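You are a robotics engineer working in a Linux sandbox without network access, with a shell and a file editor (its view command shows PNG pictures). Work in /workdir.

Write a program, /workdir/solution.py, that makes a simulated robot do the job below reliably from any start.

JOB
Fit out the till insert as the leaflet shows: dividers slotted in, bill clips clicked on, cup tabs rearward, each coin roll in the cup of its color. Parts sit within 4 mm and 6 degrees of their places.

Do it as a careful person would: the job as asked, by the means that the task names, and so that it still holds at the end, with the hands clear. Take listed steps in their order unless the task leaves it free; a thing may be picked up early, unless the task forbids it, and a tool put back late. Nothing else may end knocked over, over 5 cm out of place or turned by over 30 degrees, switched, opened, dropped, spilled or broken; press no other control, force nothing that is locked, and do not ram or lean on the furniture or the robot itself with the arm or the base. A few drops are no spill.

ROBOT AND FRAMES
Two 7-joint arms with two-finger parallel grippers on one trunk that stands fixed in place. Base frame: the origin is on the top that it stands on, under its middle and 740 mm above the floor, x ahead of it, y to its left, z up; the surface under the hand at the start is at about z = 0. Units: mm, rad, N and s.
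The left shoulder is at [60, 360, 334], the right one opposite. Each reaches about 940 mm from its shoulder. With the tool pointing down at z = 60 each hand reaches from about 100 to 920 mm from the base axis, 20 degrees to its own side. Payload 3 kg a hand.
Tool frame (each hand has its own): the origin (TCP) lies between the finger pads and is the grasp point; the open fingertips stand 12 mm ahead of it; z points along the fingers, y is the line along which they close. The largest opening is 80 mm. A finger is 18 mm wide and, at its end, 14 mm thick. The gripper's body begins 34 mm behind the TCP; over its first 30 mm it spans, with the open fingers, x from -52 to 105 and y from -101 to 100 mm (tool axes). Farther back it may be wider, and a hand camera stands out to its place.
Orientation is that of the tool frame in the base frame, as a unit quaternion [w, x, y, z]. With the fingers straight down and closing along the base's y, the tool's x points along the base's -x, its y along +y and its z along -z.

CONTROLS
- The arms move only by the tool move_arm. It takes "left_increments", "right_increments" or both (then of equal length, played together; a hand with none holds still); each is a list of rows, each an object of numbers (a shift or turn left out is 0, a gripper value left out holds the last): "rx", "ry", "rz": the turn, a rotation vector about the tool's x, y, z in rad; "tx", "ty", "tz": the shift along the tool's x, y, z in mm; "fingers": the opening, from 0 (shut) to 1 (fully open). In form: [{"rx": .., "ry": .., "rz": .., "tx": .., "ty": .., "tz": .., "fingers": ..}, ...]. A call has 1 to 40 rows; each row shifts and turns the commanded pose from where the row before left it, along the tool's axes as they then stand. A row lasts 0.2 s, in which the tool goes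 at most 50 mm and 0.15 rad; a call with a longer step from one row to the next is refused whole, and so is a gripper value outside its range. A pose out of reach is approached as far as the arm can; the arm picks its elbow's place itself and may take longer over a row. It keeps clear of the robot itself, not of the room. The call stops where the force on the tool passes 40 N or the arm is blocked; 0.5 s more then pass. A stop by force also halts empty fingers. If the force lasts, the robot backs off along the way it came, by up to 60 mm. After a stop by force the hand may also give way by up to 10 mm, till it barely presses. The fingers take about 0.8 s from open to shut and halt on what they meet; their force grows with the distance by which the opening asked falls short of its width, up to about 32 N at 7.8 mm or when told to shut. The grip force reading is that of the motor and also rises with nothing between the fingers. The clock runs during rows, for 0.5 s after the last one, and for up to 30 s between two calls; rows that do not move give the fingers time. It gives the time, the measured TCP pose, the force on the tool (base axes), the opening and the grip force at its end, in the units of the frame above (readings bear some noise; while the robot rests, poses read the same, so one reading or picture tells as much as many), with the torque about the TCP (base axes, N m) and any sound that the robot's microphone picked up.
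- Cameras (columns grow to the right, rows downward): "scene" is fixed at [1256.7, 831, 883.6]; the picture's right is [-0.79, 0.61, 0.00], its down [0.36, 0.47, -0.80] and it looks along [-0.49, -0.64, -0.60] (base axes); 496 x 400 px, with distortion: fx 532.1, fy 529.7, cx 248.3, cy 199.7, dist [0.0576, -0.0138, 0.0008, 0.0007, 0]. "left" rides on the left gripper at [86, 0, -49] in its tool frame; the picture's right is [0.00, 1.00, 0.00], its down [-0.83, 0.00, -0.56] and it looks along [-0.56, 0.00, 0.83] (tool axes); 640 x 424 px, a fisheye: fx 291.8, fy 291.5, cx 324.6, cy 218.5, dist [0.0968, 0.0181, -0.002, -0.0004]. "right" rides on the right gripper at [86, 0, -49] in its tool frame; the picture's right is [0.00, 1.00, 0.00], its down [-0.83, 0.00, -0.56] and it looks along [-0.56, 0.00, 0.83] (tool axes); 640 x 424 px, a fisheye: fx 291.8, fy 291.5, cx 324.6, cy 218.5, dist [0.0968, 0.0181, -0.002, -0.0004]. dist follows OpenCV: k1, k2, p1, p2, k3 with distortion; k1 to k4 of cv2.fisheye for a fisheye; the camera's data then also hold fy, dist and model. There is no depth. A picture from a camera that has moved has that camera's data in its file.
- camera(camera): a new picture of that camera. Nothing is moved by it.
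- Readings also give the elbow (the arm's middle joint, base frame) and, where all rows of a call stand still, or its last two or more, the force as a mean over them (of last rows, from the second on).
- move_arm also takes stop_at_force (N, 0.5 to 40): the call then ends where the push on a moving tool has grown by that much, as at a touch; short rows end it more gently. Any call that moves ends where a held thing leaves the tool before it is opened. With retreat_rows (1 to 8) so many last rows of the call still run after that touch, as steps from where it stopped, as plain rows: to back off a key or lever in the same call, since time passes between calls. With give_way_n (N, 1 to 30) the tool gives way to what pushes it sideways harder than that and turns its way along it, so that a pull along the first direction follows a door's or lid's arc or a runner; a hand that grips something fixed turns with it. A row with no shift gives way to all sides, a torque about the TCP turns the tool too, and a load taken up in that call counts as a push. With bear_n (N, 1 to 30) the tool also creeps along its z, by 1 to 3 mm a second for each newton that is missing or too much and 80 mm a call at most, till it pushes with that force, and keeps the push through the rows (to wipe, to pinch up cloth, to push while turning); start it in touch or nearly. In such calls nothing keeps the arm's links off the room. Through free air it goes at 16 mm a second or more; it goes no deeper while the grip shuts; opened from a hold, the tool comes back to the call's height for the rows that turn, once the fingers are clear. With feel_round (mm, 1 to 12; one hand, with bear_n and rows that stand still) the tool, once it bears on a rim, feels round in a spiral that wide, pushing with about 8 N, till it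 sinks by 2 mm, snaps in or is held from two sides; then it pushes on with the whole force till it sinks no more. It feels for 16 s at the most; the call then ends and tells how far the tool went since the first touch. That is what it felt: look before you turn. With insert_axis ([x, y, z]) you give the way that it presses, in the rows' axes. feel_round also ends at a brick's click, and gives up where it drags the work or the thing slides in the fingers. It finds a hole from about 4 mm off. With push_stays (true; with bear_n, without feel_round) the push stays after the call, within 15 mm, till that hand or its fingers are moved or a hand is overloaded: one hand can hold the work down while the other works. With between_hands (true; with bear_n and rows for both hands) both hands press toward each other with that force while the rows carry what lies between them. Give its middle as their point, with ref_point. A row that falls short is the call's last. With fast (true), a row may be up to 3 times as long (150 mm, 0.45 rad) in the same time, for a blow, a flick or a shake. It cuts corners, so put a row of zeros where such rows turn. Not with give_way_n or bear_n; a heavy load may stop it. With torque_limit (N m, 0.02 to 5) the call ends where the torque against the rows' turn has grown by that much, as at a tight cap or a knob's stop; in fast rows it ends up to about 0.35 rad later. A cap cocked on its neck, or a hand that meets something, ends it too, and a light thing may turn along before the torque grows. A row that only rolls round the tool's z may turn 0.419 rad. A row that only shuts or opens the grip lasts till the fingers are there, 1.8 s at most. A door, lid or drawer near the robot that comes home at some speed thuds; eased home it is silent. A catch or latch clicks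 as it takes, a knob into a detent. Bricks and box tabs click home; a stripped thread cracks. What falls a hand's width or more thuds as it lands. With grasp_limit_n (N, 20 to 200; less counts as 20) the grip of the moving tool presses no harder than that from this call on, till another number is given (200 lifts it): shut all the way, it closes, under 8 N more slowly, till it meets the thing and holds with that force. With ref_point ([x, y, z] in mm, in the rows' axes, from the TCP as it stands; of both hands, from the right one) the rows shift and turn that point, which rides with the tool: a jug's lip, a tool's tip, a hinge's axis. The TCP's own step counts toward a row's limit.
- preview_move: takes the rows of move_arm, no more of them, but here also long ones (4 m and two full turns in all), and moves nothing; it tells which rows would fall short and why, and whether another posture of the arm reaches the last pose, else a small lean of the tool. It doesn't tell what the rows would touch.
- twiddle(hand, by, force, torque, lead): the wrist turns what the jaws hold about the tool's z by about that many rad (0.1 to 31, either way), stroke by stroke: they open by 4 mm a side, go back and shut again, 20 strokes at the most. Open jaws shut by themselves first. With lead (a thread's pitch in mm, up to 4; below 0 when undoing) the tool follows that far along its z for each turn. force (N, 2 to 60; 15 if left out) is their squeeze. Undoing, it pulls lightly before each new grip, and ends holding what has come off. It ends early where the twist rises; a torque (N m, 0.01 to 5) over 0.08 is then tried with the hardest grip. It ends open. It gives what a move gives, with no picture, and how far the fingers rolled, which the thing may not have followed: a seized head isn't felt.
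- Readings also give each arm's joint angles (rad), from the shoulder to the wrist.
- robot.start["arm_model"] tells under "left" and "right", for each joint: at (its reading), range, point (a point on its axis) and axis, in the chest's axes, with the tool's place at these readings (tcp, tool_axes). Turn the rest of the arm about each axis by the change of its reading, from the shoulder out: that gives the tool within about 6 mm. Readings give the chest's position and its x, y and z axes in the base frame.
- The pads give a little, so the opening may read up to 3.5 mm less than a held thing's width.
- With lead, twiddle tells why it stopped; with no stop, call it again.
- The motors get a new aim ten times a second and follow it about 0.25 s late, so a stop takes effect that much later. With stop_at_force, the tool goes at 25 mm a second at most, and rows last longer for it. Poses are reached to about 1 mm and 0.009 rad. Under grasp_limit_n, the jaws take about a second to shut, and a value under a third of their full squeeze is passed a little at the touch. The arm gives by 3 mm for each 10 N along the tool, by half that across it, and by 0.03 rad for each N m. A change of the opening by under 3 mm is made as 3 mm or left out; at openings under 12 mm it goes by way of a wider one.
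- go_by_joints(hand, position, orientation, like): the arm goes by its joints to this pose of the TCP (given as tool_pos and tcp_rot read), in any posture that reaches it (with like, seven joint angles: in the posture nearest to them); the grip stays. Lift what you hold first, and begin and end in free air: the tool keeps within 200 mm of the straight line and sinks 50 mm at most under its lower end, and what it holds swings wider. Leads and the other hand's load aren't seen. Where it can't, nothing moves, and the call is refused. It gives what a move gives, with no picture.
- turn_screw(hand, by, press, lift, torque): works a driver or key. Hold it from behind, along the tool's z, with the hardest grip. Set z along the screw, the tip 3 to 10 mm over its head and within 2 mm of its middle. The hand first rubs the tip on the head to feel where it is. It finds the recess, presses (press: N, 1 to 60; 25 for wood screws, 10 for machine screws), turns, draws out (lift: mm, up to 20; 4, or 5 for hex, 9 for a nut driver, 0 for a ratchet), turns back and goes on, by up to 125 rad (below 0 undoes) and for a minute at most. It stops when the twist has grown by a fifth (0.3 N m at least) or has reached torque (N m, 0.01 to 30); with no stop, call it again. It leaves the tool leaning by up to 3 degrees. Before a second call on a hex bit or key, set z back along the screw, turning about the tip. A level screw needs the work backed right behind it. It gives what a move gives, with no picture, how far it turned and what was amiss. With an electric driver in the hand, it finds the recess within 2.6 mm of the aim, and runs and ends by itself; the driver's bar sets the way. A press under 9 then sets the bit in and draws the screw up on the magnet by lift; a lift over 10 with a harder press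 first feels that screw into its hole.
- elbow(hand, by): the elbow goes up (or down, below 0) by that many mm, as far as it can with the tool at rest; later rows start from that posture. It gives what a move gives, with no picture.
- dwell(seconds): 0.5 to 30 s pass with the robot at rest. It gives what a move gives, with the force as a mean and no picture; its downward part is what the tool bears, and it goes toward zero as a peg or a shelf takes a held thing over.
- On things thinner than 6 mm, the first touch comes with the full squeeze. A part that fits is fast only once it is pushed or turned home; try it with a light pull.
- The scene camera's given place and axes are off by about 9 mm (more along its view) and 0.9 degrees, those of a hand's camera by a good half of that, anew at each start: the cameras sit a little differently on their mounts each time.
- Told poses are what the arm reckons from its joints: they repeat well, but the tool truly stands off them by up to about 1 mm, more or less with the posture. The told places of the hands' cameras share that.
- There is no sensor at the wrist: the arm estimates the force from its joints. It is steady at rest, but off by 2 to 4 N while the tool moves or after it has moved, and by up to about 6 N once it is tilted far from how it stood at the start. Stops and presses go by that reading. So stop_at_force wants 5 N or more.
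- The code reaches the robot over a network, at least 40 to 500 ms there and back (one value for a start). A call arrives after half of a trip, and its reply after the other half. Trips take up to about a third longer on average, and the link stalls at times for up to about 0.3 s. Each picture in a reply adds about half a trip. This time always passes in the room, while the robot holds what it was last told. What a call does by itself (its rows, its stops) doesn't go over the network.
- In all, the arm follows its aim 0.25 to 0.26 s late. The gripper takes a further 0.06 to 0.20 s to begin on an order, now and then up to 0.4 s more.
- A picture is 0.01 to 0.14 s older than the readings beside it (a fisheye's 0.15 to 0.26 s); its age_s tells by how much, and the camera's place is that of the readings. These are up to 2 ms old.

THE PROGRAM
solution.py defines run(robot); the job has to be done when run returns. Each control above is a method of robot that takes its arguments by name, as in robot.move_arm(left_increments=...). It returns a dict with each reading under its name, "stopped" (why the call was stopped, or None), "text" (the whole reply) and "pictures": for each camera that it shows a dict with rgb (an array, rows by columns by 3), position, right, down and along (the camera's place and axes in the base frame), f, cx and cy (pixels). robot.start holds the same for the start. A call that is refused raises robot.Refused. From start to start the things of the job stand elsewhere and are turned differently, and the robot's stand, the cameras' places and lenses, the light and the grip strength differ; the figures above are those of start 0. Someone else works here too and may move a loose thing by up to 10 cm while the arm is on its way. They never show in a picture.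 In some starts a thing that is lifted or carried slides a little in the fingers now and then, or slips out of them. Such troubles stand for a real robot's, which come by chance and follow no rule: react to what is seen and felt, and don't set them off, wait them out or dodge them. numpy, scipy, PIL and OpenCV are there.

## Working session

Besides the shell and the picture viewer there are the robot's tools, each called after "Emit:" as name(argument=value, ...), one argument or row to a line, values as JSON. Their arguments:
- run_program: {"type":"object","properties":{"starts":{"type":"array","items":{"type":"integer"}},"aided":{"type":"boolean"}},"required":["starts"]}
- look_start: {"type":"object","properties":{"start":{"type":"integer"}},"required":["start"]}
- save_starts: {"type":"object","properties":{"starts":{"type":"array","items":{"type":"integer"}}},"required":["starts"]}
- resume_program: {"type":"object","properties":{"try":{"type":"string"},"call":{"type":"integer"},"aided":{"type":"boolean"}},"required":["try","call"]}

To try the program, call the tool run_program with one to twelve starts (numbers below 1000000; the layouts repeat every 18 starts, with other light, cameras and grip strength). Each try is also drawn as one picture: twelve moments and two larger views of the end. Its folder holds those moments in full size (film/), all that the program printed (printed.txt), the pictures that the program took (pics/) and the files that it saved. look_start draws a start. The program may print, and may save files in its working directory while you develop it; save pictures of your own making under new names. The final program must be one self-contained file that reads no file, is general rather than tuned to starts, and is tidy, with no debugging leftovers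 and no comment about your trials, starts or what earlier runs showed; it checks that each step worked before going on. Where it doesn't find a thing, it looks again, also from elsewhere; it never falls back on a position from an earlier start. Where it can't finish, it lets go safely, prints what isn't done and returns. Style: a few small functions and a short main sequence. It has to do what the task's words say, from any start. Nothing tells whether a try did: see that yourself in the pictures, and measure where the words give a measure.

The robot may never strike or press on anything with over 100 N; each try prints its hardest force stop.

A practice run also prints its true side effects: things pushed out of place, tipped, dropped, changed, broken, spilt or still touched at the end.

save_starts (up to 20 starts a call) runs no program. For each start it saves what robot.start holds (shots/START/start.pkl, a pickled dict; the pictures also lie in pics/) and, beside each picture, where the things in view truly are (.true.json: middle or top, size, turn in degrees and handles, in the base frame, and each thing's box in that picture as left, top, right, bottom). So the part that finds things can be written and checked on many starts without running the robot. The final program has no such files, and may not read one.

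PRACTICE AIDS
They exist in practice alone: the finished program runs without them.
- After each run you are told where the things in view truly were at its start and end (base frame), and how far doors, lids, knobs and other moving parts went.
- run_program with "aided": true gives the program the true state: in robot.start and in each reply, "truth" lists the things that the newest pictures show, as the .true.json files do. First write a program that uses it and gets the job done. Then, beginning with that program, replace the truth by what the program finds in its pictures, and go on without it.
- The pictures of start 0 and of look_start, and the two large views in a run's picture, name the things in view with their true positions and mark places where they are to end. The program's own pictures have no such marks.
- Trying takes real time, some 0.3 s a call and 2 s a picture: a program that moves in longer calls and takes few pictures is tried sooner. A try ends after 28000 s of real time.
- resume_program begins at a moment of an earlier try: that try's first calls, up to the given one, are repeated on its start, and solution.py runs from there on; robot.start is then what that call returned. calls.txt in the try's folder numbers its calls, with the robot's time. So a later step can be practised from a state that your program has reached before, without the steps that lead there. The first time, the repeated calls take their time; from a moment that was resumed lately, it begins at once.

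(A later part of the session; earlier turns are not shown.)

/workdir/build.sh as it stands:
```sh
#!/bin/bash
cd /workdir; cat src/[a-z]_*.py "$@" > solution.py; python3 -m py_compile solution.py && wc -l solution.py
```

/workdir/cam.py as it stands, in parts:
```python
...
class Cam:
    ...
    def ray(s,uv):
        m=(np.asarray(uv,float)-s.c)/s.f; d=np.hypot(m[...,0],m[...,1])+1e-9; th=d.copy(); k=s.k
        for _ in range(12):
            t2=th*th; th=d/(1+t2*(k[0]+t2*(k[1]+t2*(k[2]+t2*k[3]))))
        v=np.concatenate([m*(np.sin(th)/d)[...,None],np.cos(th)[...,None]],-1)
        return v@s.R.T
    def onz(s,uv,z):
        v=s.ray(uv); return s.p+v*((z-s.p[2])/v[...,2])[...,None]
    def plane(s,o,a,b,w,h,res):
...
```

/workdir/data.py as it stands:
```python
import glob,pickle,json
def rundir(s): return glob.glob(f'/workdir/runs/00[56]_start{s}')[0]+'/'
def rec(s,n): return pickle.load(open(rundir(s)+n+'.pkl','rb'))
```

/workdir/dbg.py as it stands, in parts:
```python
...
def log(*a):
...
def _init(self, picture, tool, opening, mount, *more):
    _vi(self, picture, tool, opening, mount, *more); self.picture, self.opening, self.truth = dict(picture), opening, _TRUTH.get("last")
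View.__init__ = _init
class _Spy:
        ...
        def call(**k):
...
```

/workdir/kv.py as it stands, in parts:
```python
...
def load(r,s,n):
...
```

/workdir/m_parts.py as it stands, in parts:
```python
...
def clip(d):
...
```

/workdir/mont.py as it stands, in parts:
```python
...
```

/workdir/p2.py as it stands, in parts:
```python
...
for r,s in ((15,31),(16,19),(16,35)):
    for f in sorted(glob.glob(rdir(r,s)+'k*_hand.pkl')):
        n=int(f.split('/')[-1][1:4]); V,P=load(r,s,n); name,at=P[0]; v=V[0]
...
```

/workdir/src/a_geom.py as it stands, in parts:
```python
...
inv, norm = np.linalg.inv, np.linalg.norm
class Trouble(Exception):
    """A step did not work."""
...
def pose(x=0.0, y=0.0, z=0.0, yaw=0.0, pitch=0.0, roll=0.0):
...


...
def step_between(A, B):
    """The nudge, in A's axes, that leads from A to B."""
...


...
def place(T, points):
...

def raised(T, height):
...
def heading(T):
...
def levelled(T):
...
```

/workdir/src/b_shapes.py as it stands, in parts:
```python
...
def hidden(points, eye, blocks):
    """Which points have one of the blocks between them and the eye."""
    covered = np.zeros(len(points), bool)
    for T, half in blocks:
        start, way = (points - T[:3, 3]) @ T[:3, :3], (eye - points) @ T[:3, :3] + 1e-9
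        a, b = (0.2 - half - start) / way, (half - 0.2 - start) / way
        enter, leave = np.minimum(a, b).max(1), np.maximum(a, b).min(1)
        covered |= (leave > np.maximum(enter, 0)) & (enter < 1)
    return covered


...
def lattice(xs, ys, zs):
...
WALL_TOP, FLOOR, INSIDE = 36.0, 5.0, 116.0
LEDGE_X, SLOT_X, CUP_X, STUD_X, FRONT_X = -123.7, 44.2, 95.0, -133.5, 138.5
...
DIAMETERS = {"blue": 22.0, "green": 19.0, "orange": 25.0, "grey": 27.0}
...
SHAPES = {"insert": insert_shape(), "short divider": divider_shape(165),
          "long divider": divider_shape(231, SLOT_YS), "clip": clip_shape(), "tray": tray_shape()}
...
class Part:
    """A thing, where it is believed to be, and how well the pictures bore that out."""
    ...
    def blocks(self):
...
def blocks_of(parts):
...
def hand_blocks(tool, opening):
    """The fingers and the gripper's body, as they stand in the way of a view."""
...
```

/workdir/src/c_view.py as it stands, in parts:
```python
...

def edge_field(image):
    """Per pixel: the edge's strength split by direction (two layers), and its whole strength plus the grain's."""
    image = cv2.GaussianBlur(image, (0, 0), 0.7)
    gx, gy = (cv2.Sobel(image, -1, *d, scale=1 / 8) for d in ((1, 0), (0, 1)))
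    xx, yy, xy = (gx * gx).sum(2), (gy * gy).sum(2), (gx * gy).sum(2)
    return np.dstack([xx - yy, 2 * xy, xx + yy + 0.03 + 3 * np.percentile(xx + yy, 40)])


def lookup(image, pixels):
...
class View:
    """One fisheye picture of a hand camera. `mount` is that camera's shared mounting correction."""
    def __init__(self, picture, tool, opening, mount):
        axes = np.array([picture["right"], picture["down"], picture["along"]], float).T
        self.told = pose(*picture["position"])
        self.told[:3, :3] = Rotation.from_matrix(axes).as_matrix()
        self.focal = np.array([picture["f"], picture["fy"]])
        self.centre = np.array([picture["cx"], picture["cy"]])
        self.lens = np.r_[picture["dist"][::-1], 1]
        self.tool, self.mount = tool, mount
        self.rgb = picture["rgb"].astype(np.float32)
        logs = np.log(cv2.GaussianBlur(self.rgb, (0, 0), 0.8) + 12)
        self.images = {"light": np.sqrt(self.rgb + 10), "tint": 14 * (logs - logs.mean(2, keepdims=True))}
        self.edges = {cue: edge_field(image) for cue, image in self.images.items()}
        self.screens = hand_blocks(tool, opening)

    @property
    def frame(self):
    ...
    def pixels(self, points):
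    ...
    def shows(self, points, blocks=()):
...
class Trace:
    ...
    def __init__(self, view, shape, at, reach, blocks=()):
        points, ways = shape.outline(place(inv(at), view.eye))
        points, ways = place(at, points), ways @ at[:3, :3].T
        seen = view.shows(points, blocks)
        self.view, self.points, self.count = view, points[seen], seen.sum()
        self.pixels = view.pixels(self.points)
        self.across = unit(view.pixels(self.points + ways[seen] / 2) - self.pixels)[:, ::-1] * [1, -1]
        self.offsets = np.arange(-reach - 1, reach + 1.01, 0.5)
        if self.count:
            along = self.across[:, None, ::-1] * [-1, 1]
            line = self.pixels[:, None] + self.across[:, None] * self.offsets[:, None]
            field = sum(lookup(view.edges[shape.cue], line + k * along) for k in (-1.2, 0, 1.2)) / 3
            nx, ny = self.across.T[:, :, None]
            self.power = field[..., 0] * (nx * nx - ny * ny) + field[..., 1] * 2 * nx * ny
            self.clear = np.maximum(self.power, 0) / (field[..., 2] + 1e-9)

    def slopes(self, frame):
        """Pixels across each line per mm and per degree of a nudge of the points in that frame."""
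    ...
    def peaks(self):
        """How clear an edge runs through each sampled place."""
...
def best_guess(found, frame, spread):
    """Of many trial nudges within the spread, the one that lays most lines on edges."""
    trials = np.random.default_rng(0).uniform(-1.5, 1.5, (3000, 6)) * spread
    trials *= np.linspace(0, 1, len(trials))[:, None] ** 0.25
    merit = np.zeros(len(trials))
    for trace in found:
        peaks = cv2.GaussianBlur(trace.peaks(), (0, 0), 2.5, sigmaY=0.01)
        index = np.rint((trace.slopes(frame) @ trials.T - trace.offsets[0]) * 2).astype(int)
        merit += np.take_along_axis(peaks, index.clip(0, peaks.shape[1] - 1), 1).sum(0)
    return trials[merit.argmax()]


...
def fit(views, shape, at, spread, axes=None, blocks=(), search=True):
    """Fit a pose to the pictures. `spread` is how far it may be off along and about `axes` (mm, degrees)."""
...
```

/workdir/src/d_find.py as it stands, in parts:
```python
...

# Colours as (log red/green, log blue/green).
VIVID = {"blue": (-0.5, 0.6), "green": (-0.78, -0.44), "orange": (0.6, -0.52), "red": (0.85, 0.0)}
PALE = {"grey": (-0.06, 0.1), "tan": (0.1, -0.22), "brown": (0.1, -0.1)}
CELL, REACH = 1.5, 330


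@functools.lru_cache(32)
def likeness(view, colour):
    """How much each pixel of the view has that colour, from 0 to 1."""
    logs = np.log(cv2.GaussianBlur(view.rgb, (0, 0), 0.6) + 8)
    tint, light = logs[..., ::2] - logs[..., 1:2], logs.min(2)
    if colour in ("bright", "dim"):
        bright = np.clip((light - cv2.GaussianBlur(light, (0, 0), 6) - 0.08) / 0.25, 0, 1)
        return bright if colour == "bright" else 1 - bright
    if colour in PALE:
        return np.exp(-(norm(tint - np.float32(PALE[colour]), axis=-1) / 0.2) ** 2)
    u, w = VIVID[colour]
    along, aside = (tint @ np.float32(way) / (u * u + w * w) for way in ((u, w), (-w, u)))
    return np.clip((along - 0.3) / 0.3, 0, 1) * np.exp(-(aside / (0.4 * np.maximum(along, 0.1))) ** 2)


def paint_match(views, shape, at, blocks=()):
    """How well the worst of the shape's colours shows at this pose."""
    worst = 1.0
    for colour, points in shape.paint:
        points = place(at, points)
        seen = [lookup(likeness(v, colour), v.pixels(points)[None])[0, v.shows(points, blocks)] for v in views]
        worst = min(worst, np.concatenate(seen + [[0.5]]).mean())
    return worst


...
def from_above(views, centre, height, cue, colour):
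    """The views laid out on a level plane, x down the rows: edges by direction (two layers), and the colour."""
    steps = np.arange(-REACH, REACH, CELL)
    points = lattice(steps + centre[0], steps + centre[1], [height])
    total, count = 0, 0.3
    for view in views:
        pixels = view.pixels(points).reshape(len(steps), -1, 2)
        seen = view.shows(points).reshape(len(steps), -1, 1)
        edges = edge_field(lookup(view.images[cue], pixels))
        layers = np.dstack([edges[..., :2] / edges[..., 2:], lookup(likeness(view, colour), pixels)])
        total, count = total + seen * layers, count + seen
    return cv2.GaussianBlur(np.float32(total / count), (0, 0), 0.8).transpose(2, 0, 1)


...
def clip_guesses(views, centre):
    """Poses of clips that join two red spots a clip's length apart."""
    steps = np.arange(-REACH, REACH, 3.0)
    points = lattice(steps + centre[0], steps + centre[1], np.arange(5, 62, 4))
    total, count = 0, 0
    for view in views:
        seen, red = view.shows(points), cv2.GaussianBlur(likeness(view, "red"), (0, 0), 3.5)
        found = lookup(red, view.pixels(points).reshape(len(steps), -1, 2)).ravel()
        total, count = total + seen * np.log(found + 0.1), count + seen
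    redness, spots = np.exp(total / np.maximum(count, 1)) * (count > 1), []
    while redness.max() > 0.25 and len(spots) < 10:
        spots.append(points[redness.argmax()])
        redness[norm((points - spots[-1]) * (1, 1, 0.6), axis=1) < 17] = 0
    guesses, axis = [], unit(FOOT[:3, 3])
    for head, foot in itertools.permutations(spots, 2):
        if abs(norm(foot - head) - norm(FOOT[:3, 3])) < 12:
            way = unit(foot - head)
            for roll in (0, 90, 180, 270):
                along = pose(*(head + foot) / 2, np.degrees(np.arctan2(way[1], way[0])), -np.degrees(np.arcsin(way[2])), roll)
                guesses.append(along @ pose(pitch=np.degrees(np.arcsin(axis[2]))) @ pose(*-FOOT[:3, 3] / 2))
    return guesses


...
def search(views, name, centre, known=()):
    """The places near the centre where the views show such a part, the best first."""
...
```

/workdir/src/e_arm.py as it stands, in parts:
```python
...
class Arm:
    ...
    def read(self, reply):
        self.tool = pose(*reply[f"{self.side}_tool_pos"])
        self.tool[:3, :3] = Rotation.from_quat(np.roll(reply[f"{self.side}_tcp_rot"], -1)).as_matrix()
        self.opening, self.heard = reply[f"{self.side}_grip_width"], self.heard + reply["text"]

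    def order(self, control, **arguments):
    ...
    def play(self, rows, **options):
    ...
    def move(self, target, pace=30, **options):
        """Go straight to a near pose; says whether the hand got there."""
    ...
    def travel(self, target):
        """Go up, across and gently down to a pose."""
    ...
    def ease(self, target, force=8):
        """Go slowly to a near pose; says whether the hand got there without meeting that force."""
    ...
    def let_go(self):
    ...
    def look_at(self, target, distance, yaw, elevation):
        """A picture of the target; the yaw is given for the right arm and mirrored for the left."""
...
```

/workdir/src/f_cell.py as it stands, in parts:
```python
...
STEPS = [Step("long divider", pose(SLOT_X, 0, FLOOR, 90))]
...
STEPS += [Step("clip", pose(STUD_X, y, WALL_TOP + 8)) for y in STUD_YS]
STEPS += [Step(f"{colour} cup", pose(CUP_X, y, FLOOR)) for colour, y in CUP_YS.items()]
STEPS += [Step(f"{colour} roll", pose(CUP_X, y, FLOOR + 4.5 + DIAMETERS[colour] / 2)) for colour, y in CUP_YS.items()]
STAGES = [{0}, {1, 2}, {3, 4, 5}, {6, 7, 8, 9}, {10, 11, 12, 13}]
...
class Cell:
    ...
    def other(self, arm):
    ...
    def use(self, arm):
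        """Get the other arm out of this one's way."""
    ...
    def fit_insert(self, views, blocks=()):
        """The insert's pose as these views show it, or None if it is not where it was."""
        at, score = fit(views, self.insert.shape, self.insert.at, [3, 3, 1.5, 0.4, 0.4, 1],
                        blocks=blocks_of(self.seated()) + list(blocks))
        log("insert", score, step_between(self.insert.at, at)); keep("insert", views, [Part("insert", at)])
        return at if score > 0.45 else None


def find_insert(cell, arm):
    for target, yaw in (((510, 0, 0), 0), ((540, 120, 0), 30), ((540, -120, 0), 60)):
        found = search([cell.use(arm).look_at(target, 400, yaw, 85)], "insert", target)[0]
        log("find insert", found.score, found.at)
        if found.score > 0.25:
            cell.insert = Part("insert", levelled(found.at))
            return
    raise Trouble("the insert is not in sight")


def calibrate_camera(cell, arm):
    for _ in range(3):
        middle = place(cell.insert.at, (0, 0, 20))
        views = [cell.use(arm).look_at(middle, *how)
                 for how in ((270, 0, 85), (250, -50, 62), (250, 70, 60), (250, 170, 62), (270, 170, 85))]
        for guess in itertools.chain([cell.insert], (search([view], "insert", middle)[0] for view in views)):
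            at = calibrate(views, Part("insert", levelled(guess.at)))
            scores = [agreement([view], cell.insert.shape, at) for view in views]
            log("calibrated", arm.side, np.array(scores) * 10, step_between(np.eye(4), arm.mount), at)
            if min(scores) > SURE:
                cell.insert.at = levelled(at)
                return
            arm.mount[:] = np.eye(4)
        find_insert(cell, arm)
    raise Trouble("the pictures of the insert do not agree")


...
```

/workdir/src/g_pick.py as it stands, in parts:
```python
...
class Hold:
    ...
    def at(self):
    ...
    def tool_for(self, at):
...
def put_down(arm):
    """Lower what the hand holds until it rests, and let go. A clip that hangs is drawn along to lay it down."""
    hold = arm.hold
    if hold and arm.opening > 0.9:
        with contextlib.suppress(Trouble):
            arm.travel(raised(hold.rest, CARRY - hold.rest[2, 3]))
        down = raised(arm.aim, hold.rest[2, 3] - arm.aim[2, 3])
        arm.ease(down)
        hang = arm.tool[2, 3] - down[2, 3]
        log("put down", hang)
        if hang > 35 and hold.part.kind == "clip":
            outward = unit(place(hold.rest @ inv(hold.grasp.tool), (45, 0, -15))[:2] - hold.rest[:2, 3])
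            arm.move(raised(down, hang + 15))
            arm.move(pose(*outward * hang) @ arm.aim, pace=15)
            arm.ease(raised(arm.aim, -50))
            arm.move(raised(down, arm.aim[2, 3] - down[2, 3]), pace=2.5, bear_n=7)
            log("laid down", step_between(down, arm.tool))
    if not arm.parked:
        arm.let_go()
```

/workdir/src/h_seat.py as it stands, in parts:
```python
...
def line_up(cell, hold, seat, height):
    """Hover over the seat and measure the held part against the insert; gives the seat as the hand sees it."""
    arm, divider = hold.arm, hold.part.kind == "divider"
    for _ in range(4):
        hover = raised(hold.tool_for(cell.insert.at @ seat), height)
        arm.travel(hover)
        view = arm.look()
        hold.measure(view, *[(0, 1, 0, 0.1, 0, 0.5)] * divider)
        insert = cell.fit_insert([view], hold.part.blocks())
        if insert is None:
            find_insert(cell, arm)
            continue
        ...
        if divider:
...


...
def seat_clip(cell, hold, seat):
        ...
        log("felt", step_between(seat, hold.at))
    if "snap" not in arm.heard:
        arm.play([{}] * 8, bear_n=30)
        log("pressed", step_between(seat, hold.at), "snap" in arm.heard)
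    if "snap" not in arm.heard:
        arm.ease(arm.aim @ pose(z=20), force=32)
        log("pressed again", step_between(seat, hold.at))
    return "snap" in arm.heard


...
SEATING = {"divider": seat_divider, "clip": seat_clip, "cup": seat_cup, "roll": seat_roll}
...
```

```bash
cd /workdir && cat > ed.py <<'EOF'
def sub(f, a, b):
    f = "/workdir/src/" + f if not f.startswith("/") else f
    s = open(f).read()
    assert s.count(a) == 1, (f, a, s.count(a))
    open(f, "w").write(s.replace(a, b))
EOF
python3 - <<'EOF'
from ed import sub
sub("b_shapes.py", """        start, way = (points - T[:3, 3]) @ T[:3, :3], (eye - points) @ T[:3, :3] + 1e-9
        a, b = (0.2 - half - start) / way, (half - 0.2 - start) / way
        enter, leave = np.minimum(a, b).max(1), np.maximum(a, b).min(1)
""", """        start, way = T[:3, :3].T @ (points - T[:3, 3]).T, T[:3, :3].T @ (eye - points).T + 1e-9
        a, b = (0.2 - half[:, None] - start) / way, (half[:, None] - 0.2 - start) / way
        enter, leave = np.minimum(a, b).max(0), np.maximum(a, b).min(0)
""")
sub("c_view.py", """        index = np.rint((trace.slopes(frame) @ trials.T - trace.offsets[0]) * 2).astype(int)
        merit += np.take_along_axis(peaks, index.clip(0, peaks.shape[1] - 1), 1).sum(0)
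""", """        columns = np.float32(2 * trace.slopes(frame)) @ np.float32(trials.T) - np.float32(2 * trace.offsets[0])
        rows = np.float32(np.arange(trace.count))[:, None] + 0 * columns
        merit += cv2.remap(np.float32(peaks), columns, rows, cv2.INTER_NEAREST, borderMode=cv2.BORDER_REPLICATE).sum(0)
""")
sub("c_view.py", """        self.screens = hand_blocks(tool, opening)
""", """        self.likeness = functools.cache(functools.partial(likeness, self.rgb))
        self.screens = hand_blocks(tool, opening)
""")
sub("d_find.py", """@functools.lru_cache(32)
def likeness(view, colour):
    \"\"\"How much each pixel of the view has that colour, from 0 to 1.\"\"\"
    logs = np.log(cv2.GaussianBlur(view.rgb, (0, 0), 0.6) + 8)
""", """def likeness(rgb, colour):
    \"\"\"How much each pixel has that colour, from 0 to 1.\"\"\"
    logs = np.log(cv2.GaussianBlur(rgb, (0, 0), 0.6) + 8)
""")
sub("d_find.py", "lookup(likeness(v, colour), v.pixels", "lookup(v.likeness(colour), v.pixels")
sub("d_find.py", "lookup(likeness(view, colour), pixels)", "lookup(view.likeness(colour), pixels)")
sub("d_find.py", """    points = lattice(steps + centre[0], steps + centre[1], np.arange(5, 62, 4))
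    total, count = 0, 0
    for view in views:
        seen, red = view.shows(points), cv2.GaussianBlur(likeness(view, "red"), (0, 0), 3.5)
        found = lookup(red, view.pixels(points).reshape(len(steps), -1, 2)).ravel()
        total, count = total + seen * np.log(found + 0.1), count + seen
    redness, spots = np.exp(total / np.maximum(count, 1)) * (count > 1), []
""", """    points = lattice(steps + centre[0], steps + centre[1], np.arange(5, 62, 4))
    total, count = 0, 0
    for view in views:
        red, rows = cv2.GaussianBlur(view.likeness("red"), (0, 0), 3.5), np.split(points, len(steps))
        seen = np.concatenate([view.shows(row) for row in rows])
        found = lookup(red, np.array([view.pixels(row) for row in rows])).ravel()
        total, count = total + seen * np.log(found + 0.1), count + seen
    redness, spots = np.exp(total / np.maximum(count, 1)) * (count > 1), []
""")
EOF
python3 t_prof.py 2>&1 | cut -c1-150 | grep -v "^$"
```

```text
base 80
views 151
blue roll 1.9s 196 [np.float64(0.14), np.float64(0.11), np.float64(0.1), np.float64(0.08)]
long divider 3.1s 207 [np.float64(0.6), np.float64(0.33), np.float64(0.12)]
short divider 2.2s 211 [0.77, 0.72, np.float64(0.18)]
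blue cup 2.0s 211 [np.float64(0.12), np.float64(0.11), np.float64(0.1), np.float64(0.07)]
tray 9.0s 211 [0.61, np.float64(0.25)]
clip 16.7s 244 [0.63, np.float64(0.62), 0.58, np.float64(0.21)]
         4751422 function calls (4751412 primitive calls) in 35.830 seconds
   Ordered by: internal time
   List reduced from 258 to 16 due to restriction <16>
   ncalls  tottime  percall  cumtime  percall filename:lineno(function)
     1632    5.718    0.004    5.718    0.004 {built-in method scipy.fft._pocketfft.pypocketfft.r2c}
    15687    4.188    0.000    4.188    0.000 {remap}
    10457    3.685    0.000    4.244    0.000 /workdir/src/b_shapes.py:34(hidden)
   215093    2.430    0.000    2.430    0.000 {method 'reduce' of 'numpy.ufunc' objects}
      416    1.984    0.005    6.812    0.016 /workdir/src/c_view.py:114(best_guess)
     1623    1.927    0.001    1.927    0.001 {built-in method scipy.fft._pocketfft.pypocketfft.c2r}
    39498    1.768    0.000    3.827    0.000 /workdir/src/c_view.py:42(pixels)
     4368    1.409    0.000    8.707    0.002 /workdir/src/c_view.py:64(__init__)
    38876    1.194    0.000    1.657    0.000 /workdir/src/a_geom.py:25(pose)
    17472    0.883    0.000    2.622    0.000 /workdir/src/c_view.py:75(<genexpr>)
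        9    0.882    0.098   14.692    1.632 /workdir/src/d_find.py:53(scan)
    76195    0.841    0.000    0.862    0.000 /workdir/src/a_geom.py:55(place)
     6864    0.351    0.000    0.351    0.000 {dilate}
     1311    0.332    0.000    0.332    0.000 {GaussianBlur}
```

```bash
cd /workdir && python3 - <<'EOF'
from ed import sub
sub("c_view.py", """        self.tool, self.mount = tool, mount
        self.rgb = picture["rgb"].astype(np.float32)
        logs = np.log(cv2.GaussianBlur(self.rgb, (0, 0), 0.8) + 12)
        self.images = {"light": np.sqrt(self.rgb + 10), "tint": 14 * (logs - logs.mean(2, keepdims=True))}
        self.edges = {cue: edge_field(image) for cue, image in self.images.items()}
        self.likeness = functools.cache(functools.partial(likeness, self.rgb))
        self.screens = hand_blocks(tool, opening)
""", """        self.mount, self.screens = mount, hand_blocks(tool, opening)
        self.rgb = rgb = picture["rgb"]
        self.edges = functools.cache(lambda cue: edge_field(shading(rgb, cue)))
        self.likeness = functools.cache(lambda colour: likeness(rgb, colour))
""")
sub("c_view.py", "view.edges[shape.cue]", "view.edges(shape.cue)")
sub("c_view.py", '''def edge_field(image):''', '''# Colours as (log red/green, log blue/green).
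VIVID = {"blue": (-0.5, 0.6), "green": (-0.78, -0.44), "orange": (0.6, -0.52), "red": (0.85, 0.0)}
PALE = {"grey": (-0.06, 0.1), "tan": (0.1, -0.22), "brown": (0.1, -0.1)}


def likeness(rgb, colour):
    """How much each pixel has that colour, from 0 to 1."""
    logs = np.log(cv2.GaussianBlur(np.float32(rgb), (0, 0), 0.6) + 8)
    tint, light = logs[..., ::2] - logs[..., 1:2], logs.min(2)
    if colour in ("bright", "dim"):
        bright = np.clip((light - cv2.GaussianBlur(light, (0, 0), 6) - 0.08) / 0.25, 0, 1)
        return bright if colour == "bright" else 1 - bright
    if colour in PALE:
        return np.exp(-(norm(tint - np.float32(PALE[colour]), axis=-1) / 0.2) ** 2)
    u, w = VIVID[colour]
    along, aside = (tint @ np.float32(way) / (u * u + w * w) for way in ((u, w), (-w, u)))
    return np.clip((along - 0.3) / 0.3, 0, 1) * np.exp(-(aside / (0.4 * np.maximum(along, 0.1))) ** 2)


def shading(rgb, cue):
    """The picture in which edges are sought: its light, or its tint alone."""
    if cue == "light":
        return np.sqrt(np.float32(rgb) + 10)
    logs = np.log(cv2.GaussianBlur(np.float32(rgb), (0, 0), 0.8) + 12)
    return 14 * (logs - logs.mean(2, keepdims=True))


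def edge_field(image):''')
s = open("src/d_find.py").read()
a, b = s.index("# Colours as"), s.index("def paint_match")
s = s[:a] + "CELL, REACH = 1.5, 330\n\n\n" + s[b:]
s = s.replace("view.images[cue]", "shading(view.rgb, cue)")
open("src/d_find.py", "w").write(s)
sub("/workdir/dbg.py", "self.picture, self.opening, self.truth = dict(picture), opening,", "self.tool, self.picture, self.opening, self.truth = tool, dict(picture), opening,")
EOF
grep -n "view\.tool\|v\.tool" src/*.py; python3 t_prof.py 2>&1 | cut -c1-150 | head -8; rm -rf runs/00[7-9]* runs/01[0-3]*/pics runs/01[5-9]*/pics runs/02*/pics; du -sh runs
```

```text
base 80
views 83
blue roll 2.0s 150 [np.float64(0.14), np.float64(0.11), np.float64(0.1), np.float64(0.08)]
long divider 3.2s 167 [np.float64(0.6), np.float64(0.33), np.float64(0.12)]
short divider 2.3s 184 [0.77, 0.72, np.float64(0.18)]
blue cup 2.0s 184 [np.float64(0.12), np.float64(0.11), np.float64(0.1), np.float64(0.07)]
tray 9.6s 185 [0.61, np.float64(0.25)]
clip 16.3s 224 [0.63, np.float64(0.62), 0.58, np.float64(0.21)]
4.9G	runs
```

```bash
cd /workdir && cat > err.py <<'EOF'
import sys,glob,re,numpy as np,collections
np.set_printoptions(suppress=True,precision=1,linewidth=160)
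C={"nickel":-87,"dime":-29,"quarter":29,"dollar":87}; E=collections.defaultdict(list)
for r in sys.argv[1:]:
  for d in sorted(glob.glob('/workdir/runs/%03d_start*'%int(r))):
    try:
        if 'Done.' not in open(d+'/printed.txt').read(): continue
    except OSError: continue
    last={}
    for l in open(d+'/log.txt'):
        m=re.search(r'truth (.*) \[(.*)\] (\S+) (\S+)',l)
        if m: last[m[1]]=(np.array(eval('['+m[2]+']')),float(m[3]))
    if 'till insert' not in last: continue
    c,y=last['till insert']; a=np.radians(y-90); R=np.array([[np.cos(a),np.sin(a)],[-np.sin(a),np.cos(a)]])
    for n,yy in C.items():
        cup=R@(last[n+' cup'][0]-c)[:2]-(95,yy); roll=R@(last[n+' roll'][0]-c)[:2]-(95,yy)
        E[n+' cup'].append(cup); E[n+' roll'].append(roll); E['roll-cup'].append(roll-cup)
for k,v in E.items(): v=np.array(v); print(k,len(v),'mean',v.mean(0),'sd',v.std(0),'min',v.min(0),'max',v.max(0))
EOF
python3 err.py 20 21 22 23 24; grep -h "down False" runs/02[0-4]*/log.txt | awk '{gsub(/[\[\]]/,""); if ($7>3) print}'; grep -h "in hand.*roll" runs/02[34]*/log.txt | awk '{gsub(/[\[\]]/,""); printf "%s,%s,%s ", $8,$10,$12}'
```

```text
nickel cup 22 mean [0.  0.1] sd [0.7 1. ] min [-1.5 -1.6] max [1.1 2.4]
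nickel roll 22 mean [1.2 0.1] sd [1.4 1.2] min [-1.3 -2.2] max [4.2 2.7]
roll-cup 88 mean [ 0.4 -0. ] sd [1.3 1. ] min [-2. -2.] max [3.  2.1]
dime cup 22 mean [0.4 0.2] sd [0.8 0.8] min [-1.  -1.1] max [2.1 2.3]
dime roll 22 mean [0.3 0.1] sd [0.8 1. ] min [-1.  -1.7] max [1.6 2. ]
quarter cup 22 mean [0.3 0.1] sd [0.8 1. ] min [-1.5 -2. ] max [1.6 3.1]
quarter roll 22 mean [0.1 0. ] sd [0.9 1. ] min [-2.5 -1.6] max [1.6 2.1]
dollar cup 22 mean [0.1 0.3] sd [1.  0.9] min [-1.8 -1.8] max [2.  1.7]
dollar roll 22 mean [0.9 0.3] sd [2.  1.2] min [-3.4 -2.9] max [4.5 2.6]
 887 c455 down False -0.1 -1.1 3.3 -0.5 -0.2 -0.1
 835 c415 down False 1.1 1.0 26.1 0.0 -1.2 0.2
 852 c340 down False 1.2 0.9 26.8 0.1 -1.0 0.1
0.1,-0.5,0.2 -0.4,-0.0,-0.0 1.2,2.0,3.5 -0.6,0.5,-0.2 -0.3,0.0,0.0 0.0,0.2,-0.3 -0.7,2.6,2.9 0.1,-0.4,0.3 -0.2,0.4,-0.2 -0.6,0.3,-0.3 -0.7,0.9,0.4 -0.5,0.4,0.3 0.2,1.2,-0.6 -0.9,1.3,2.5 -0.6,2.1,2.2 -0.5,0.4,-0.3 0.2,0.4,0.2 -0.0,-1.2,0.1 -0.4,0.5,-0.2 -0.5,1.1,-0.8 -0.0,-0.1,-0.1 -0.2,-0.3,-0.6 0.4,1.0,2.6 1.2,2.5,-0.3 0.0,0.1,-0.3 -0.2,0.2,0.0 0.6,-0.8,0.4 -0.4,0.6,-0.3 -1.7,0.9,-1.0 -0.8,-0.3,-0.5 0.4,2.0,2.3 -0.4,0.5,0.3 0.8,0.3,0.5 -0.6,-0.5,-0.1 -1.9,2.7,2.2 -1.3,1.1,-0.2 -0.9,1.9,2.4 0.4,-0.1,-0.2 -0.6,2.4,2.2 -0.0,0.2,0.1 -1.1,2.1,2.1 1.2,-0.8,-0.0 -0.8,1.2,0.3 -0.3,1.1,-0.1 0.4,0.3,-0.3 0.0,0.3,-0.4 -0.1,2.8,-0.2 0.6,-0.6,0.4 -0.5,1.0,2.3 -0.0,-0.0,-0.1 -0.6,0.6,0.4 -0.2,-0.1,0.2 
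```

```bash
cd /workdir && cat > err2.py <<'EOF'
from dev import *
COL={'blue':'nickel','green':'dime','orange':'quarter','grey':'dollar'}
rows=collections.defaultdict(list)
for r in sys.argv[1:]:
  for d in sorted(glob.glob('/workdir/runs/%03d_start*'%int(r))):
    fs=sorted(glob.glob(d+'/k*.pkl'))
    for i,f in enumerate(fs):
        if not f.endswith('hand.pkl'): continue
        k=pickle.load(open(f,'rb')); n,at=k['parts'][0]
        if 'roll' not in n or i+3>=len(fs) or not fs[i+3].endswith('home.pkl'): continue
        v=k['views'][0]; tn=COL[n.split()[0]]+' roll'
        t=[t for t in v['truth'] if t['name']==tn][0]
        ki=pickle.load(open(fs[i+1],'rb')); I=ki['parts'][0][1]
        ti=[t for t in v['truth'] if t['name']=='till insert'][0]
        kh=pickle.load(open(fs[i+3],'rb')); T=kh['views'][0]['truth']; t2=[t for t in T if t['name']==tn]; cup=[t for t in T if t['name']==tn.replace('roll','cup')]
        if not t2 or not cup: continue
        R=I[:3,:3]; e=(at[:3,3]-t['centre'])@R; ei=(I[:3,3]-ti['centre'])@R; fin=(np.array(t2[0]['centre'])-cup[0]['centre'])@R
        sgn=np.sign(v['tool'][:3,0]@R[:,0]); seen=(kh['parts'][0][1][:3,3]-t2[0]['centre'])@R
        tilt=np.degrees(np.arcsin((at[:3,0]*np.sign(at[:3,0]@R[:,0]))[2]))
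        rows[n,sgn].append([e[0],e[2],ei[0],fin[0],seen[0],tilt,t['tilt']])
for k,v in sorted(rows.items()):
    v=np.array(v); print(k,len(v),'meas err x,z | insert err x | final x | seen err x | tilt'); print('  mean',v.mean(0).round(1),'sd',v.std(0).round(1))
    if k[0] in('blue roll','grey roll'): print(v.round(1).T)
EOF
python3 err2.py 20 21 22 23 24
```

```text
('blue roll', np.float64(-1.0)) 22 meas err x,z | insert err x | final x | seen err x | tilt
  mean [ 0.2  0.5  1.7  1.2 -0.8 -0.2  1. ] sd [0.6 0.8 1.1 1.5 0.7 0.9 1.4]
[[ 0.2 -0.9 -0.1 -1.1  0.7 -0.1  0.1  0.6  0.4  0.7  0.4 -0.2 -0.7 -0.2  0.3 -0.1  1.3  0.1  1.1  0.9  0.5 -0. ]
 [ 1.7  1.5  1.   1.7  0.3  1.3  0.7  0.7  0.5  0.6  1.2 -0.2  0.6  0.2  0.5  0.6  1.   0.2 -1.2 -1.4  0.6 -1. ]
 [ 3.2  3.4  3.1  2.   3.   1.3  0.7  1.9  0.8  2.2  2.1 -0.5  1.6  0.6  2.6 -0.2  1.5  1.8  2.7  0.4  0.9  1.1]
 [ 2.   4.   2.1  3.1  0.   1.1  0.1  0.1  0.   3.   0.1  0.   2.   1.   3.  -2.   2.   2.   1.  -2.   1.   2. ]
 [-1.  -1.2 -1.2 -0.8 -0.1 -0.2 -0.1  0.  -1.  -1.4 -0.9 -0.2 -0.8 -1.3 -1.8 -0.6 -0.1 -2.2  0.3 -0.7  0.5 -2.2]
 [ 0.2  0.   1.1 -0.5  0.1 -0.   0.1 -0.1  0.1 -0.1  0.1  0.2  0.6 -0.1  0.2  0.4  0.8 -0.3 -2.4 -2.2  0.4 -2.2]
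 [ 1.   1.   1.   0.   2.   0.   1.   0.   0.   1.   1.   1.   1.   7.   1.   0.   1.   0.   1.   1.   1.   1. ]]
('green roll', np.float64(-1.0)) 22 meas err x,z | insert err x | final x | seen err x | tilt
  mean [ 0.1  0.4  0.3 -0.1 -0.2 -0.1  2.4] sd [1.2 0.7 1.  0.8 1.2 0.7 4.6]
('grey roll', np.float64(-1.0)) 21 meas err x,z | insert err x | final x | seen err x | tilt
  mean [ 0.1  0.8  1.2  0.8 -0.6 -0.2  2.1] sd [0.6 0.5 1.4 1.6 0.5 0.6 4. ]
[[-0.3 -0.2 -0.5 -0.7  1.   0.1  1.4  0.3  0.2 -0.2  0.5  0.2 -0.  -0.7 -0.   0.4  0.1  0.7 -0.3  0.6 -1.2]
 [ 1.8  0.8  0.9  1.1  0.9  0.6 -0.3  0.9  0.3  0.7  1.6  0.4  1.1  1.1  1.1  0.5  0.7  0.3  0.4  0.4  1.2]
 [-0.2  2.3  2.3  2.2  0.5  2.3  1.7 -1.9  2.3 -0.1  2.   0.8  2.2  0.1  2.3  3.1 -0.   3.2  2.  -0.6 -1.3]
 [-1.   3.1  3.   3.  -0.   2.   1.  -2.   2.   0.   1.   1.   2.   1.   2.1  0.  -2.   0.1  2.  -2.   1. ]
 [ 0.4 -0.6 -0.5 -1.3  0.3 -0.9 -0.4  0.3 -0.7 -0.3 -0.  -0.8 -1.4 -1.  -0.8 -1.  -0.8  0.1 -0.5 -0.7 -1.1]
 [-0.6 -1.5 -0.8 -0.7  0.   0.2 -1.8 -0.   0.1  0.  -0.3  0.   0.2  0.1  0.4 -0.1  0.1 -0.2  0.3 -0.3 -0.1]
 [14.   1.   1.   1.   0.   0.   1.   0.   0.   0.   4.   0.   1.   0.   1.   1.   0.  14.   1.   4.   0. ]]
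('grey roll', np.float64(1.0)) 1 meas err x,z | insert err x | final x | seen err x | tilt
  mean [ 0.5  2.  -1.1 -1.9  0.  -0.3  0. ] sd [0. 0. 0. 0. 0. 0. 0.]
[[ 0.5]
 [ 2. ]
 [-1.1]
 [-1.9]
 [ 0. ]
 [-0.3]
 [ 0. ]]
('orange roll', np.float64(-1.0)) 22 meas err x,z | insert err x | final x | seen err x | tilt
  mean [ 0.3 -0.3  0.3 -0.3 -0.1 -1.3  2.6] sd [1.  0.9 1.  0.8 1.1 1.3 7.2]
```

```bash
cd /workdir && cat > t_ins.py <<'EOF'
from dev import *
from multiprocessing import Pool
import copy
def mk(v):
    return View(v['pic'],v['tool'],v['opening'],v['mount'])
def assembly(done,kinds):
    s=copy.copy(SHAPES['insert']); parts=[Part(STEPS[k].name,STEPS[k].seat) for k in done]
    s.blocks=s.blocks+blocks_of(parts); L=[p for p in parts if p.kind in kinds]
    s.points=np.concatenate([s.points]+[place(p.at,p.shape.points) for p in L]); s.ways=np.concatenate([s.ways]+[p.shape.ways@p.at[:3,:3].T for p in L])
    return s
def job(d):
    fs=sorted(glob.glob(d+'/k*.pkl')); done=set(); out=[]; I=None; held=None; rng=np.random.default_rng(1)
    for f in fs:
        tag=f[:-4].split('_')[-1]
        if tag not in('home','insert','hand'): continue
        k=pickle.load(open(f,'rb')); n,at=k['parts'][0]
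        if tag=='hand': held=Part(n,at); continue
        if tag=='home':
            done.add(min((j for j,s in enumerate(STEPS) if s.name==n),key=lambda j:norm((I@STEPS[j].seat)[:3,3]-at[:3,3]))); held=None; continue
        I=at; t=[t for t in k['views'][0]['truth'] if t['name']=='till insert']
        if not t or len(done)<6: continue
        V=[mk(v) for v in k['views']]; two=len(V)>1; B=[] if two else held.blocks()
        T=pose(*t[0]['centre'][:2],0,heading(at)); st=T@pose(*rng.normal(0,0.8,2),0,rng.normal(0,.2))
        r=[]
        for shape,sp in((assembly(done,()),[3,3,1.5,.4,.4,1]),(assembly(done,('cup','clip','divider')),[3,3,1.5,.4,.4,1]),(assembly(done,('cup','clip','divider')),[3,3,.6,.15,.15,1])):
            a,sc=fit(V,shape,st,sp,blocks=B); p=(95,0,20) if two else place(inv(T),held.at[:3,3])*(1,1,0)+(0,0,20)
            r.append([*(place(inv(T),place(a,p))-p),sc])
        out.append((('check',len(done)>9) if two else (held.kind,held.name[:4] in('blue','grey')),r))
    return out
if __name__=='__main__':
    cv2.setNumThreads(1); R=collections.defaultdict(list)
    D=[d for r in sys.argv[1:] for d in sorted(glob.glob('/workdir/runs/%03d_start*'%int(r)))]
    with Pool(2) as P:
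        for o in P.imap(job,D):
            for k,r in o: R[k].append(r)
    for k,v in sorted(R.items()):
        v=np.array(v); print(k,len(v))
        for i in range(v.shape[1]): print('   mean',v[:,i].mean(0).round(2),'sd',v[:,i].std(0).round(2),'max',abs(v[:,i,:3]).max(0).round(1),'minscore %.2f'%v[:,i,3].min())
EOF
time python3 t_ins.py 21 22 23 24
```

```text
('check', False) 94
   mean [ 0.04  0.13 -0.08  0.65] sd [0.59 0.53 0.22 0.04] max [1.3 1.7 0.7] minscore 0.56
   mean [ 0.19 -0.03 -0.26  0.68] sd [0.64 0.52 0.22 0.02] max [1.5 1.2 0.8] minscore 0.61
   mean [ 0.15 -0.06 -0.09  0.68] sd [0.64 0.52 0.18 0.02] max [1.5 1.3 0.7] minscore 0.61
('check', True) 111
   mean [ 0.09 -0.19 -0.03  0.64] sd [0.77 1.05 0.32 0.04] max [1.9 3.1 0.8] minscore 0.56
   mean [ 0.17 -0.28 -0.28  0.68] sd [0.79 0.96 0.24 0.02] max [1.7 3.  0.8] minscore 0.63
   mean [ 0.15 -0.28 -0.15  0.68] sd [0.79 0.95 0.2  0.02] max [1.8 3.  0.7] minscore 0.63
('cup', False) 48
   mean [-0.05  0.14  0.17  0.58] sd [0.61 0.54 0.21 0.03] max [1.7 1.7 0.6] minscore 0.52
   mean [ 0.14  0.5  -0.26  0.65] sd [0.69 0.77 0.3  0.04] max [1.5 2.5 0.8] minscore 0.56
   mean [ 0.11  0.49 -0.11  0.64] sd [0.69 0.76 0.21 0.04] max [1.5 2.5 0.5] minscore 0.56
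('cup', True) 51
   mean [0.01 0.28 0.12 0.56] sd [0.67 0.58 0.17 0.04] max [1.9 1.7 0.5] minscore 0.49
   mean [ 0.26  0.59 -0.36  0.65] sd [0.75 0.62 0.31 0.04] max [2.3 1.9 0.9] minscore 0.58
   mean [ 0.2   0.52 -0.09  0.64] sd [0.73 0.64 0.24 0.04] max [2.3 1.9 0.6] minscore 0.57
('roll', False) 44
   mean [ 0.31 -0.5   0.2   0.61] sd [0.93 1.37 0.17 0.04] max [2.  3.5 0.5] minscore 0.54
   mean [ 0.76 -0.52 -0.31  0.63] sd [0.87 1.45 0.29 0.03] max [2.6 3.8 1. ] minscore 0.55
   mean [ 0.77 -0.52 -0.27  0.63] sd [0.87 1.46 0.25 0.03] max [2.7 3.7 0.8] minscore 0.55
('roll', True) 44
   mean [ 1.07  0.16 -0.51  0.58] sd [1.28 1.11 0.89 0.06] max [4.2 4.2 2.6] minscore 0.47
   mean [ 0.87  0.19 -0.41  0.65] sd [0.89 0.87 0.44 0.04] max [3.  1.8 1.5] minscore 0.58
   mean [ 0.84  0.2  -0.35  0.65] sd [0.86 0.83 0.3  0.04] max [2.8 1.8 1. ] minscore 0.56
real	2m11.563s
user	3m42.515s
sys	0m15.697s
```

```bash
cd /workdir && sed -i "s/for shape,sp in(.*/for shape,sp in((assembly(done,()),[3,3,.6,.15,.15,1]),(assembly(done,('cup',)),[3,3,.6,.15,.15,1])):/" t_ins.py && sed -i "s/out.append((('check',len(done)>9) if two else (held.kind,held.name\[:4\] in('blue','grey')),r))/out.append((('check',len(done)>9) if two else (held.kind,held.name[:4] in('blue','grey')),r))\n        if not two and held.name[:4] in('gree','oran') and held.kind=='roll': print(d[-11:],held.name,np.round(r[0],1),step_between(np.eye(4),V[0].mount).round(1),flush=True)/" t_ins.py && python3 t_ins.py 21 22 23 24 | sort -s -k1,1 | awk '/start/{print; next} {a[n++]=$0} END{}' ; python3 t_ins.py 21 22 23 24 | grep -v start
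```

```text
021_start24 green roll [-1.4  0.3  0.4  0.6] [ 1.5  0.  11.1 -0.1  0.4 -0.2]
021_start24 orange roll [-1.6  0.   0.5  0.6] [ 1.5  0.  11.1 -0.1  0.4 -0.2]
021_start27 green roll [1.8 2.2 0.3 0.6] [ 0.4  5.8 -2.8  0.8 -0.   0.5]
021_start27 orange roll [ 1.4  2.3 -0.   0.6] [ 0.4  5.8 -2.8  0.8 -0.   0.5]
021_start28 green roll [ 0.3 -1.3  0.2  0.6] [-1.2 -2.9 -6.9 -0.4 -0.5  0.2]
021_start28 orange roll [ 0.3 -1.2  0.1  0.6] [-1.2 -2.9 -6.9 -0.4 -0.5  0.2]
021_start32 green roll [ 0.8 -0.7  0.3  0.6] [ 3.1 -2.7 -1.2 -0.3 -0.3  0.1]
021_start32 orange roll [ 0.7 -0.9  0.2  0.7] [ 3.1 -2.7 -1.2 -0.3 -0.3  0.1]
022_start18 green roll [-1.2 -3.6  0.3  0.6] [ 3.  -1.2  9.  -0.1  0.3 -0.5]
022_start18 orange roll [-1.3 -3.4  0.4  0.6] [ 3.  -1.2  9.  -0.1  0.3 -0.5]
022_start20 green roll [-0.4  2.   0.3  0.6] [ 2.1  3.6 -4.  -1.   0.   0.2]
022_start20 orange roll [-0.3  1.9  0.   0.6] [ 2.1  3.6 -4.  -1.   0.   0.2]
022_start21 green roll [ 0.6 -0.7  0.5  0.6] [-1.3  8.6  1.7  0.2 -0.1  0.4]
022_start21 orange roll [ 0.4 -0.5  0.1  0.6] [-1.3  8.6  1.7  0.2 -0.1  0.4]
022_start23 green roll [-1.2 -1.5  0.   0.6] [ 0.8 -0.9 12.5 -0.2 -0.3 -0.5]
022_start23 orange roll [-1.2 -1.5 -0.   0.6] [ 0.8 -0.9 12.5 -0.2 -0.3 -0.5]
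022_start25 green roll [0.5 0.6 0.2 0.6] [-1.1 -1.4  4.2 -0.4  0.4 -0.3]
022_start25 orange roll [0.1 0.8 0.4 0.6] [-1.1 -1.4  4.2 -0.4  0.4 -0.3]
023_start22 green roll [-1.3 -0.8  0.2  0.6] [  5.6   5.  -12.7  -0.2  -0.    0.5]
023_start22 orange roll [-1.5 -0.7  0.1  0.6] [  5.6   5.  -12.7  -0.2  -0.    0.5]
023_start26 green roll [ 1.3 -1.4  0.1  0.6] [ 1.5  0.4 -5.3 -0.1  0.2  0.5]
023_start26 orange roll [ 1.2 -1.3  0.   0.6] [ 1.5  0.4 -5.3 -0.1  0.2  0.5]
023_start29 green roll [ 0.5 -1.1  0.2  0.6] [ 0.4 -1.9 -2.2 -0.3 -0.2  0.3]
023_start29 orange roll [ 0.4 -1.1  0.1  0.6] [ 0.4 -1.9 -2.2 -0.3 -0.2  0.3]
023_start30 green roll [1.  0.8 0.4 0.6] [ 3.7  4.   4.6  0.2  0.4 -0.2]
023_start30 orange roll [0.8 0.7 0.3 0.5] [ 3.7  4.   4.6  0.2  0.4 -0.2]
023_start33 orange roll [0.4 1.1 0.4 0.6] [-2.7  6.2  0.6 -0.2 -0.2 -0.4]
023_start33 green roll [0.6 1.1 0.5 0.7] [-2.7  6.2  0.6 -0.2 -0.2 -0.4]
023_start34 green roll [ 1.  -1.1  0.2  0.6] [-2.1 -0.8 -7.2  0.  -0.5  0.1]
023_start34 orange roll [ 1.1 -1.  -0.   0.6] [-2.1 -0.8 -7.2  0.  -0.5  0.1]
024_start39 green roll [ 0.7 -0.9  0.1  0.6] [ 4.2 -0.8  3.2 -0.4 -0.5  0.2]
024_start39 orange roll [ 0.2 -1.   0.1  0.6] [ 4.2 -0.8  3.2 -0.4 -0.5  0.2]
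024_start40 green roll [ 0.9 -2.6  0.1  0.6] [-4.6  1.6 -1.4 -0.4  0.5 -0.3]
024_start40 orange roll [ 1.1 -2.9  0.3  0.6] [-4.6  1.6 -1.4 -0.4  0.5 -0.3]
024_start41 green roll [1.9 1.5 0.3 0.7] [-0.9 -2.8 -2.2  0.1  0.7  0.2]
024_start41 orange roll [1.  1.4 0.2 0.6] [-0.9 -2.8 -2.2  0.1  0.7  0.2]
024_start42 green roll [ 0.3 -1.3  0.2  0.6] [ 5.   4.6 -0.6  0.8 -0.4 -0.2]
024_start42 orange roll [ 0.5 -1.3  0.1  0.6] [ 5.   4.6 -0.6  0.8 -0.4 -0.2]
024_start43 green roll [-1.1 -1.1  0.2  0.6] [ 2.2 -2.1  4.9  0.2  0.2 -0.4]
024_start43 orange roll [-0.5 -0.9  0.3  0.6] [ 2.2 -2.1  4.9  0.2  0.2 -0.4]
024_start44 green roll [1.1 0.1 0.5 0.5] [-1.6  2.3 -3.1  0.3  0.1 -0.2]
024_start44 orange roll [ 1.7 -0.   0.2  0.5] [-1.6  2.3 -3.1  0.3  0.1 -0.2]
024_start45 green roll [ 0.6 -1.9  0.1  0.7] [ 4.6 -3.2 -7.5  0.1 -0.1 -0.3]
024_start45 orange roll [ 1.  -1.9  0.3  0.7] [ 4.6 -3.2 -7.5  0.1 -0.1 -0.3]
('check', False) 94
   mean [-0.01  0.08  0.01  0.65] sd [0.61 0.53 0.15 0.04] max [1.4 1.5 0.4] minscore 0.55
   mean [-0.03  0.   -0.05  0.68] sd [0.62 0.55 0.17 0.03] max [1.4 1.5 0.6] minscore 0.61
('check', True) 111
   mean [ 0.03 -0.25  0.06  0.64] sd [0.78 1.01 0.19 0.04] max [1.9 3.1 0.5] minscore 0.55
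   mean [ 0.06 -0.28 -0.15  0.69] sd [0.82 0.98 0.2  0.03] max [2.  2.9 0.7] minscore 0.63
('cup', False) 48
   mean [-0.1   0.21  0.19  0.58] sd [0.63 0.53 0.16 0.03] max [1.8 1.6 0.5] minscore 0.52
   mean [-0.1   0.49  0.01  0.66] sd [0.7  0.77 0.24 0.04] max [1.5 2.5 0.5] minscore 0.57
('cup', True) 51
   mean [-0.09  0.3   0.15  0.55] sd [0.72 0.59 0.16 0.04] max [2.1 1.7 0.5] minscore 0.48
   mean [-0.09  0.52  0.01  0.6 ] sd [0.72 0.68 0.24 0.06] max [2.6 2.  0.7] minscore 0.48
('roll', False) 44
   mean [ 0.3  -0.52  0.22  0.61] sd [0.96 1.41 0.15 0.03] max [1.9 3.6 0.5] minscore 0.54
   mean [ 0.52 -0.49 -0.2   0.64] sd [1.   1.47 0.26 0.03] max [2.6 3.6 0.7] minscore 0.57
('roll', True) 44
   mean [0.41 0.15 0.11 0.57] sd [0.81 0.78 0.24 0.06] max [2.3 1.8 0.8] minscore 0.46
   mean [ 0.6   0.2  -0.26  0.66] sd [0.84 0.82 0.32 0.04] max [2.6 1.8 1. ] minscore 0.56
```

```bash
cd /workdir && python3 - <<'EOF'
from ed import sub
sub("h_seat.py", """    if "snap" not in arm.heard:
        arm.play([{}] * 8, bear_n=30)
        log("pressed", step_between(seat, hold.at), "snap" in arm.heard)
    if "snap" not in arm.heard:
        arm.ease(arm.aim @ pose(z=20), force=32)
        log("pressed again", step_between(seat, hold.at))
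    return""", """    for _ in range(12):
        if "snap" not in arm.heard and arm.push < 28:
            arm.move(raised(arm.aim, -1.5))
            log("pressed", step_between(seat, hold.at), arm.push, arm.tool[2, 3] - arm.aim[2, 3])
    arm.move(arm.tool)
    return""")
sub("e_arm.py", """        self.opening, self.heard = reply[f"{self.side}_grip_width"], self.heard + reply["text"]
""", """        self.opening, self.push = reply[f"{self.side}_grip_width"], reply[f"{self.side}_wrist_force"][2]
        self.heard += reply["text"]
""")
sub("h_seat.py", """    for _ in range(4):
        home = SEATING[part.kind](cell, hold, seat)
""", """    for shift in ((0, 0), (-1.5, 0), (-0.5, 1.2), (-0.5, -1.2)):
        home = SEATING[part.kind](cell, hold, pose(*shift) @ seat)
""")
sub("f_cell.py", 'pose(CUP_X, y, FLOOR))', 'pose(CUP_X - 0.6, y, FLOOR))')
sub("f_cell.py", 'pose(CUP_X, y, FLOOR + 4.5 + DIAMETERS[colour] / 2)', 'pose(CUP_X - 0.6, y, FLOOR + 4.5 + DIAMETERS[colour] / 2)')
sub("f_cell.py", "[3, 3, 1.5, 0.4, 0.4, 1]", "[3, 3, 0.6, 0.15, 0.15, 1]")
sub("f_cell.py", "score > 0.45 else None", "score > 0.4 else None")
s = open("src/f_cell.py").read()
a, b = s.index("def find_insert"), s.index("def calibrate_camera")
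s = s[:a] + '''def find_insert(cell, arm):
    """Look for the insert from above, with the other hand if this one is full."""
    arm, found = cell.use(cell.other(arm) if arm.hold else arm), []
    for target, yaw in (((510, 0, 0), 0), ((540, 120, 0), 30), ((540, -120, 0), 60)):
        found += search([arm.look_at(target, 400, yaw, 85)], "insert", target)
        best = max(found, key=lambda part: part.score)
        log("find insert", best.score, best.at)
        if best.score > 0.45:
            break
    if best.score < 0.25:
        raise Trouble("the insert is not in sight")
    cell.insert = Part("insert", levelled(best.at))


''' + s[b:]
open("src/f_cell.py", "w").write(s)
sub("h_seat.py", """        hover = raised(hold.tool_for(cell.insert.at @ seat), height)
        arm.travel(hover)
""", """        hover = raised(hold.tool_for(cell.insert.at @ seat), height)
        arm.travel(hover)
""")
EOF
grep -h "find insert" runs/0*/log.txt | awk '$1<30{print $5}' | sort | tr '\n' ' '; grep -l "down False \[1.2 0.9 26.8" runs/*/log.txt; grep -h -m3 "force" runs/024_start39/calls.txt | head -3; python3 - <<'EOF'
import pickle,glob
r=pickle.load(open(glob.glob('/workdir/runs/005_start18/LC0.pkl')[0],'rb'))['read']; print({k:v for k,v in r.items() if 'force' in k})
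EOF
```

```text
0.45 0.49 0.52 0.52 0.62 0.63 0.63 0.64 0.64 0.64 0.65 0.66 0.67 0.67 0.67 0.67 0.68 0.68 0.68 0.69 0.69 0.69 0.69 0.69 0.69 0.69 0.70 0.70 0.70 0.71 0.72 0.72 0.73 0.74 runs/024_start44/log.txt
{'left_wrist_force': [-0.3, -1.1, -0.1], 'left_mean force': [-0.28, -1.14, -0.16], 'left_grip_force': 0.1, 'right_wrist_force': [-0.2, 0.6, 0.9], 'right_mean force': [-0.3, 0.61, 0.91], 'right_grip_force': 0.0}
```

```bash
cd /workdir && python3 - <<'EOF'
from ed import sub
sub("h_seat.py", "        arm.travel(hover)\n", "        cell.use(arm).travel(hover)\n")
sub("g_pick.py", "    if not arm.parked:\n        arm.let_go()", "    if hold or not arm.parked:\n        arm.let_go()")
EOF
./build.sh dbg.py
```

```text
1250 solution.py
```

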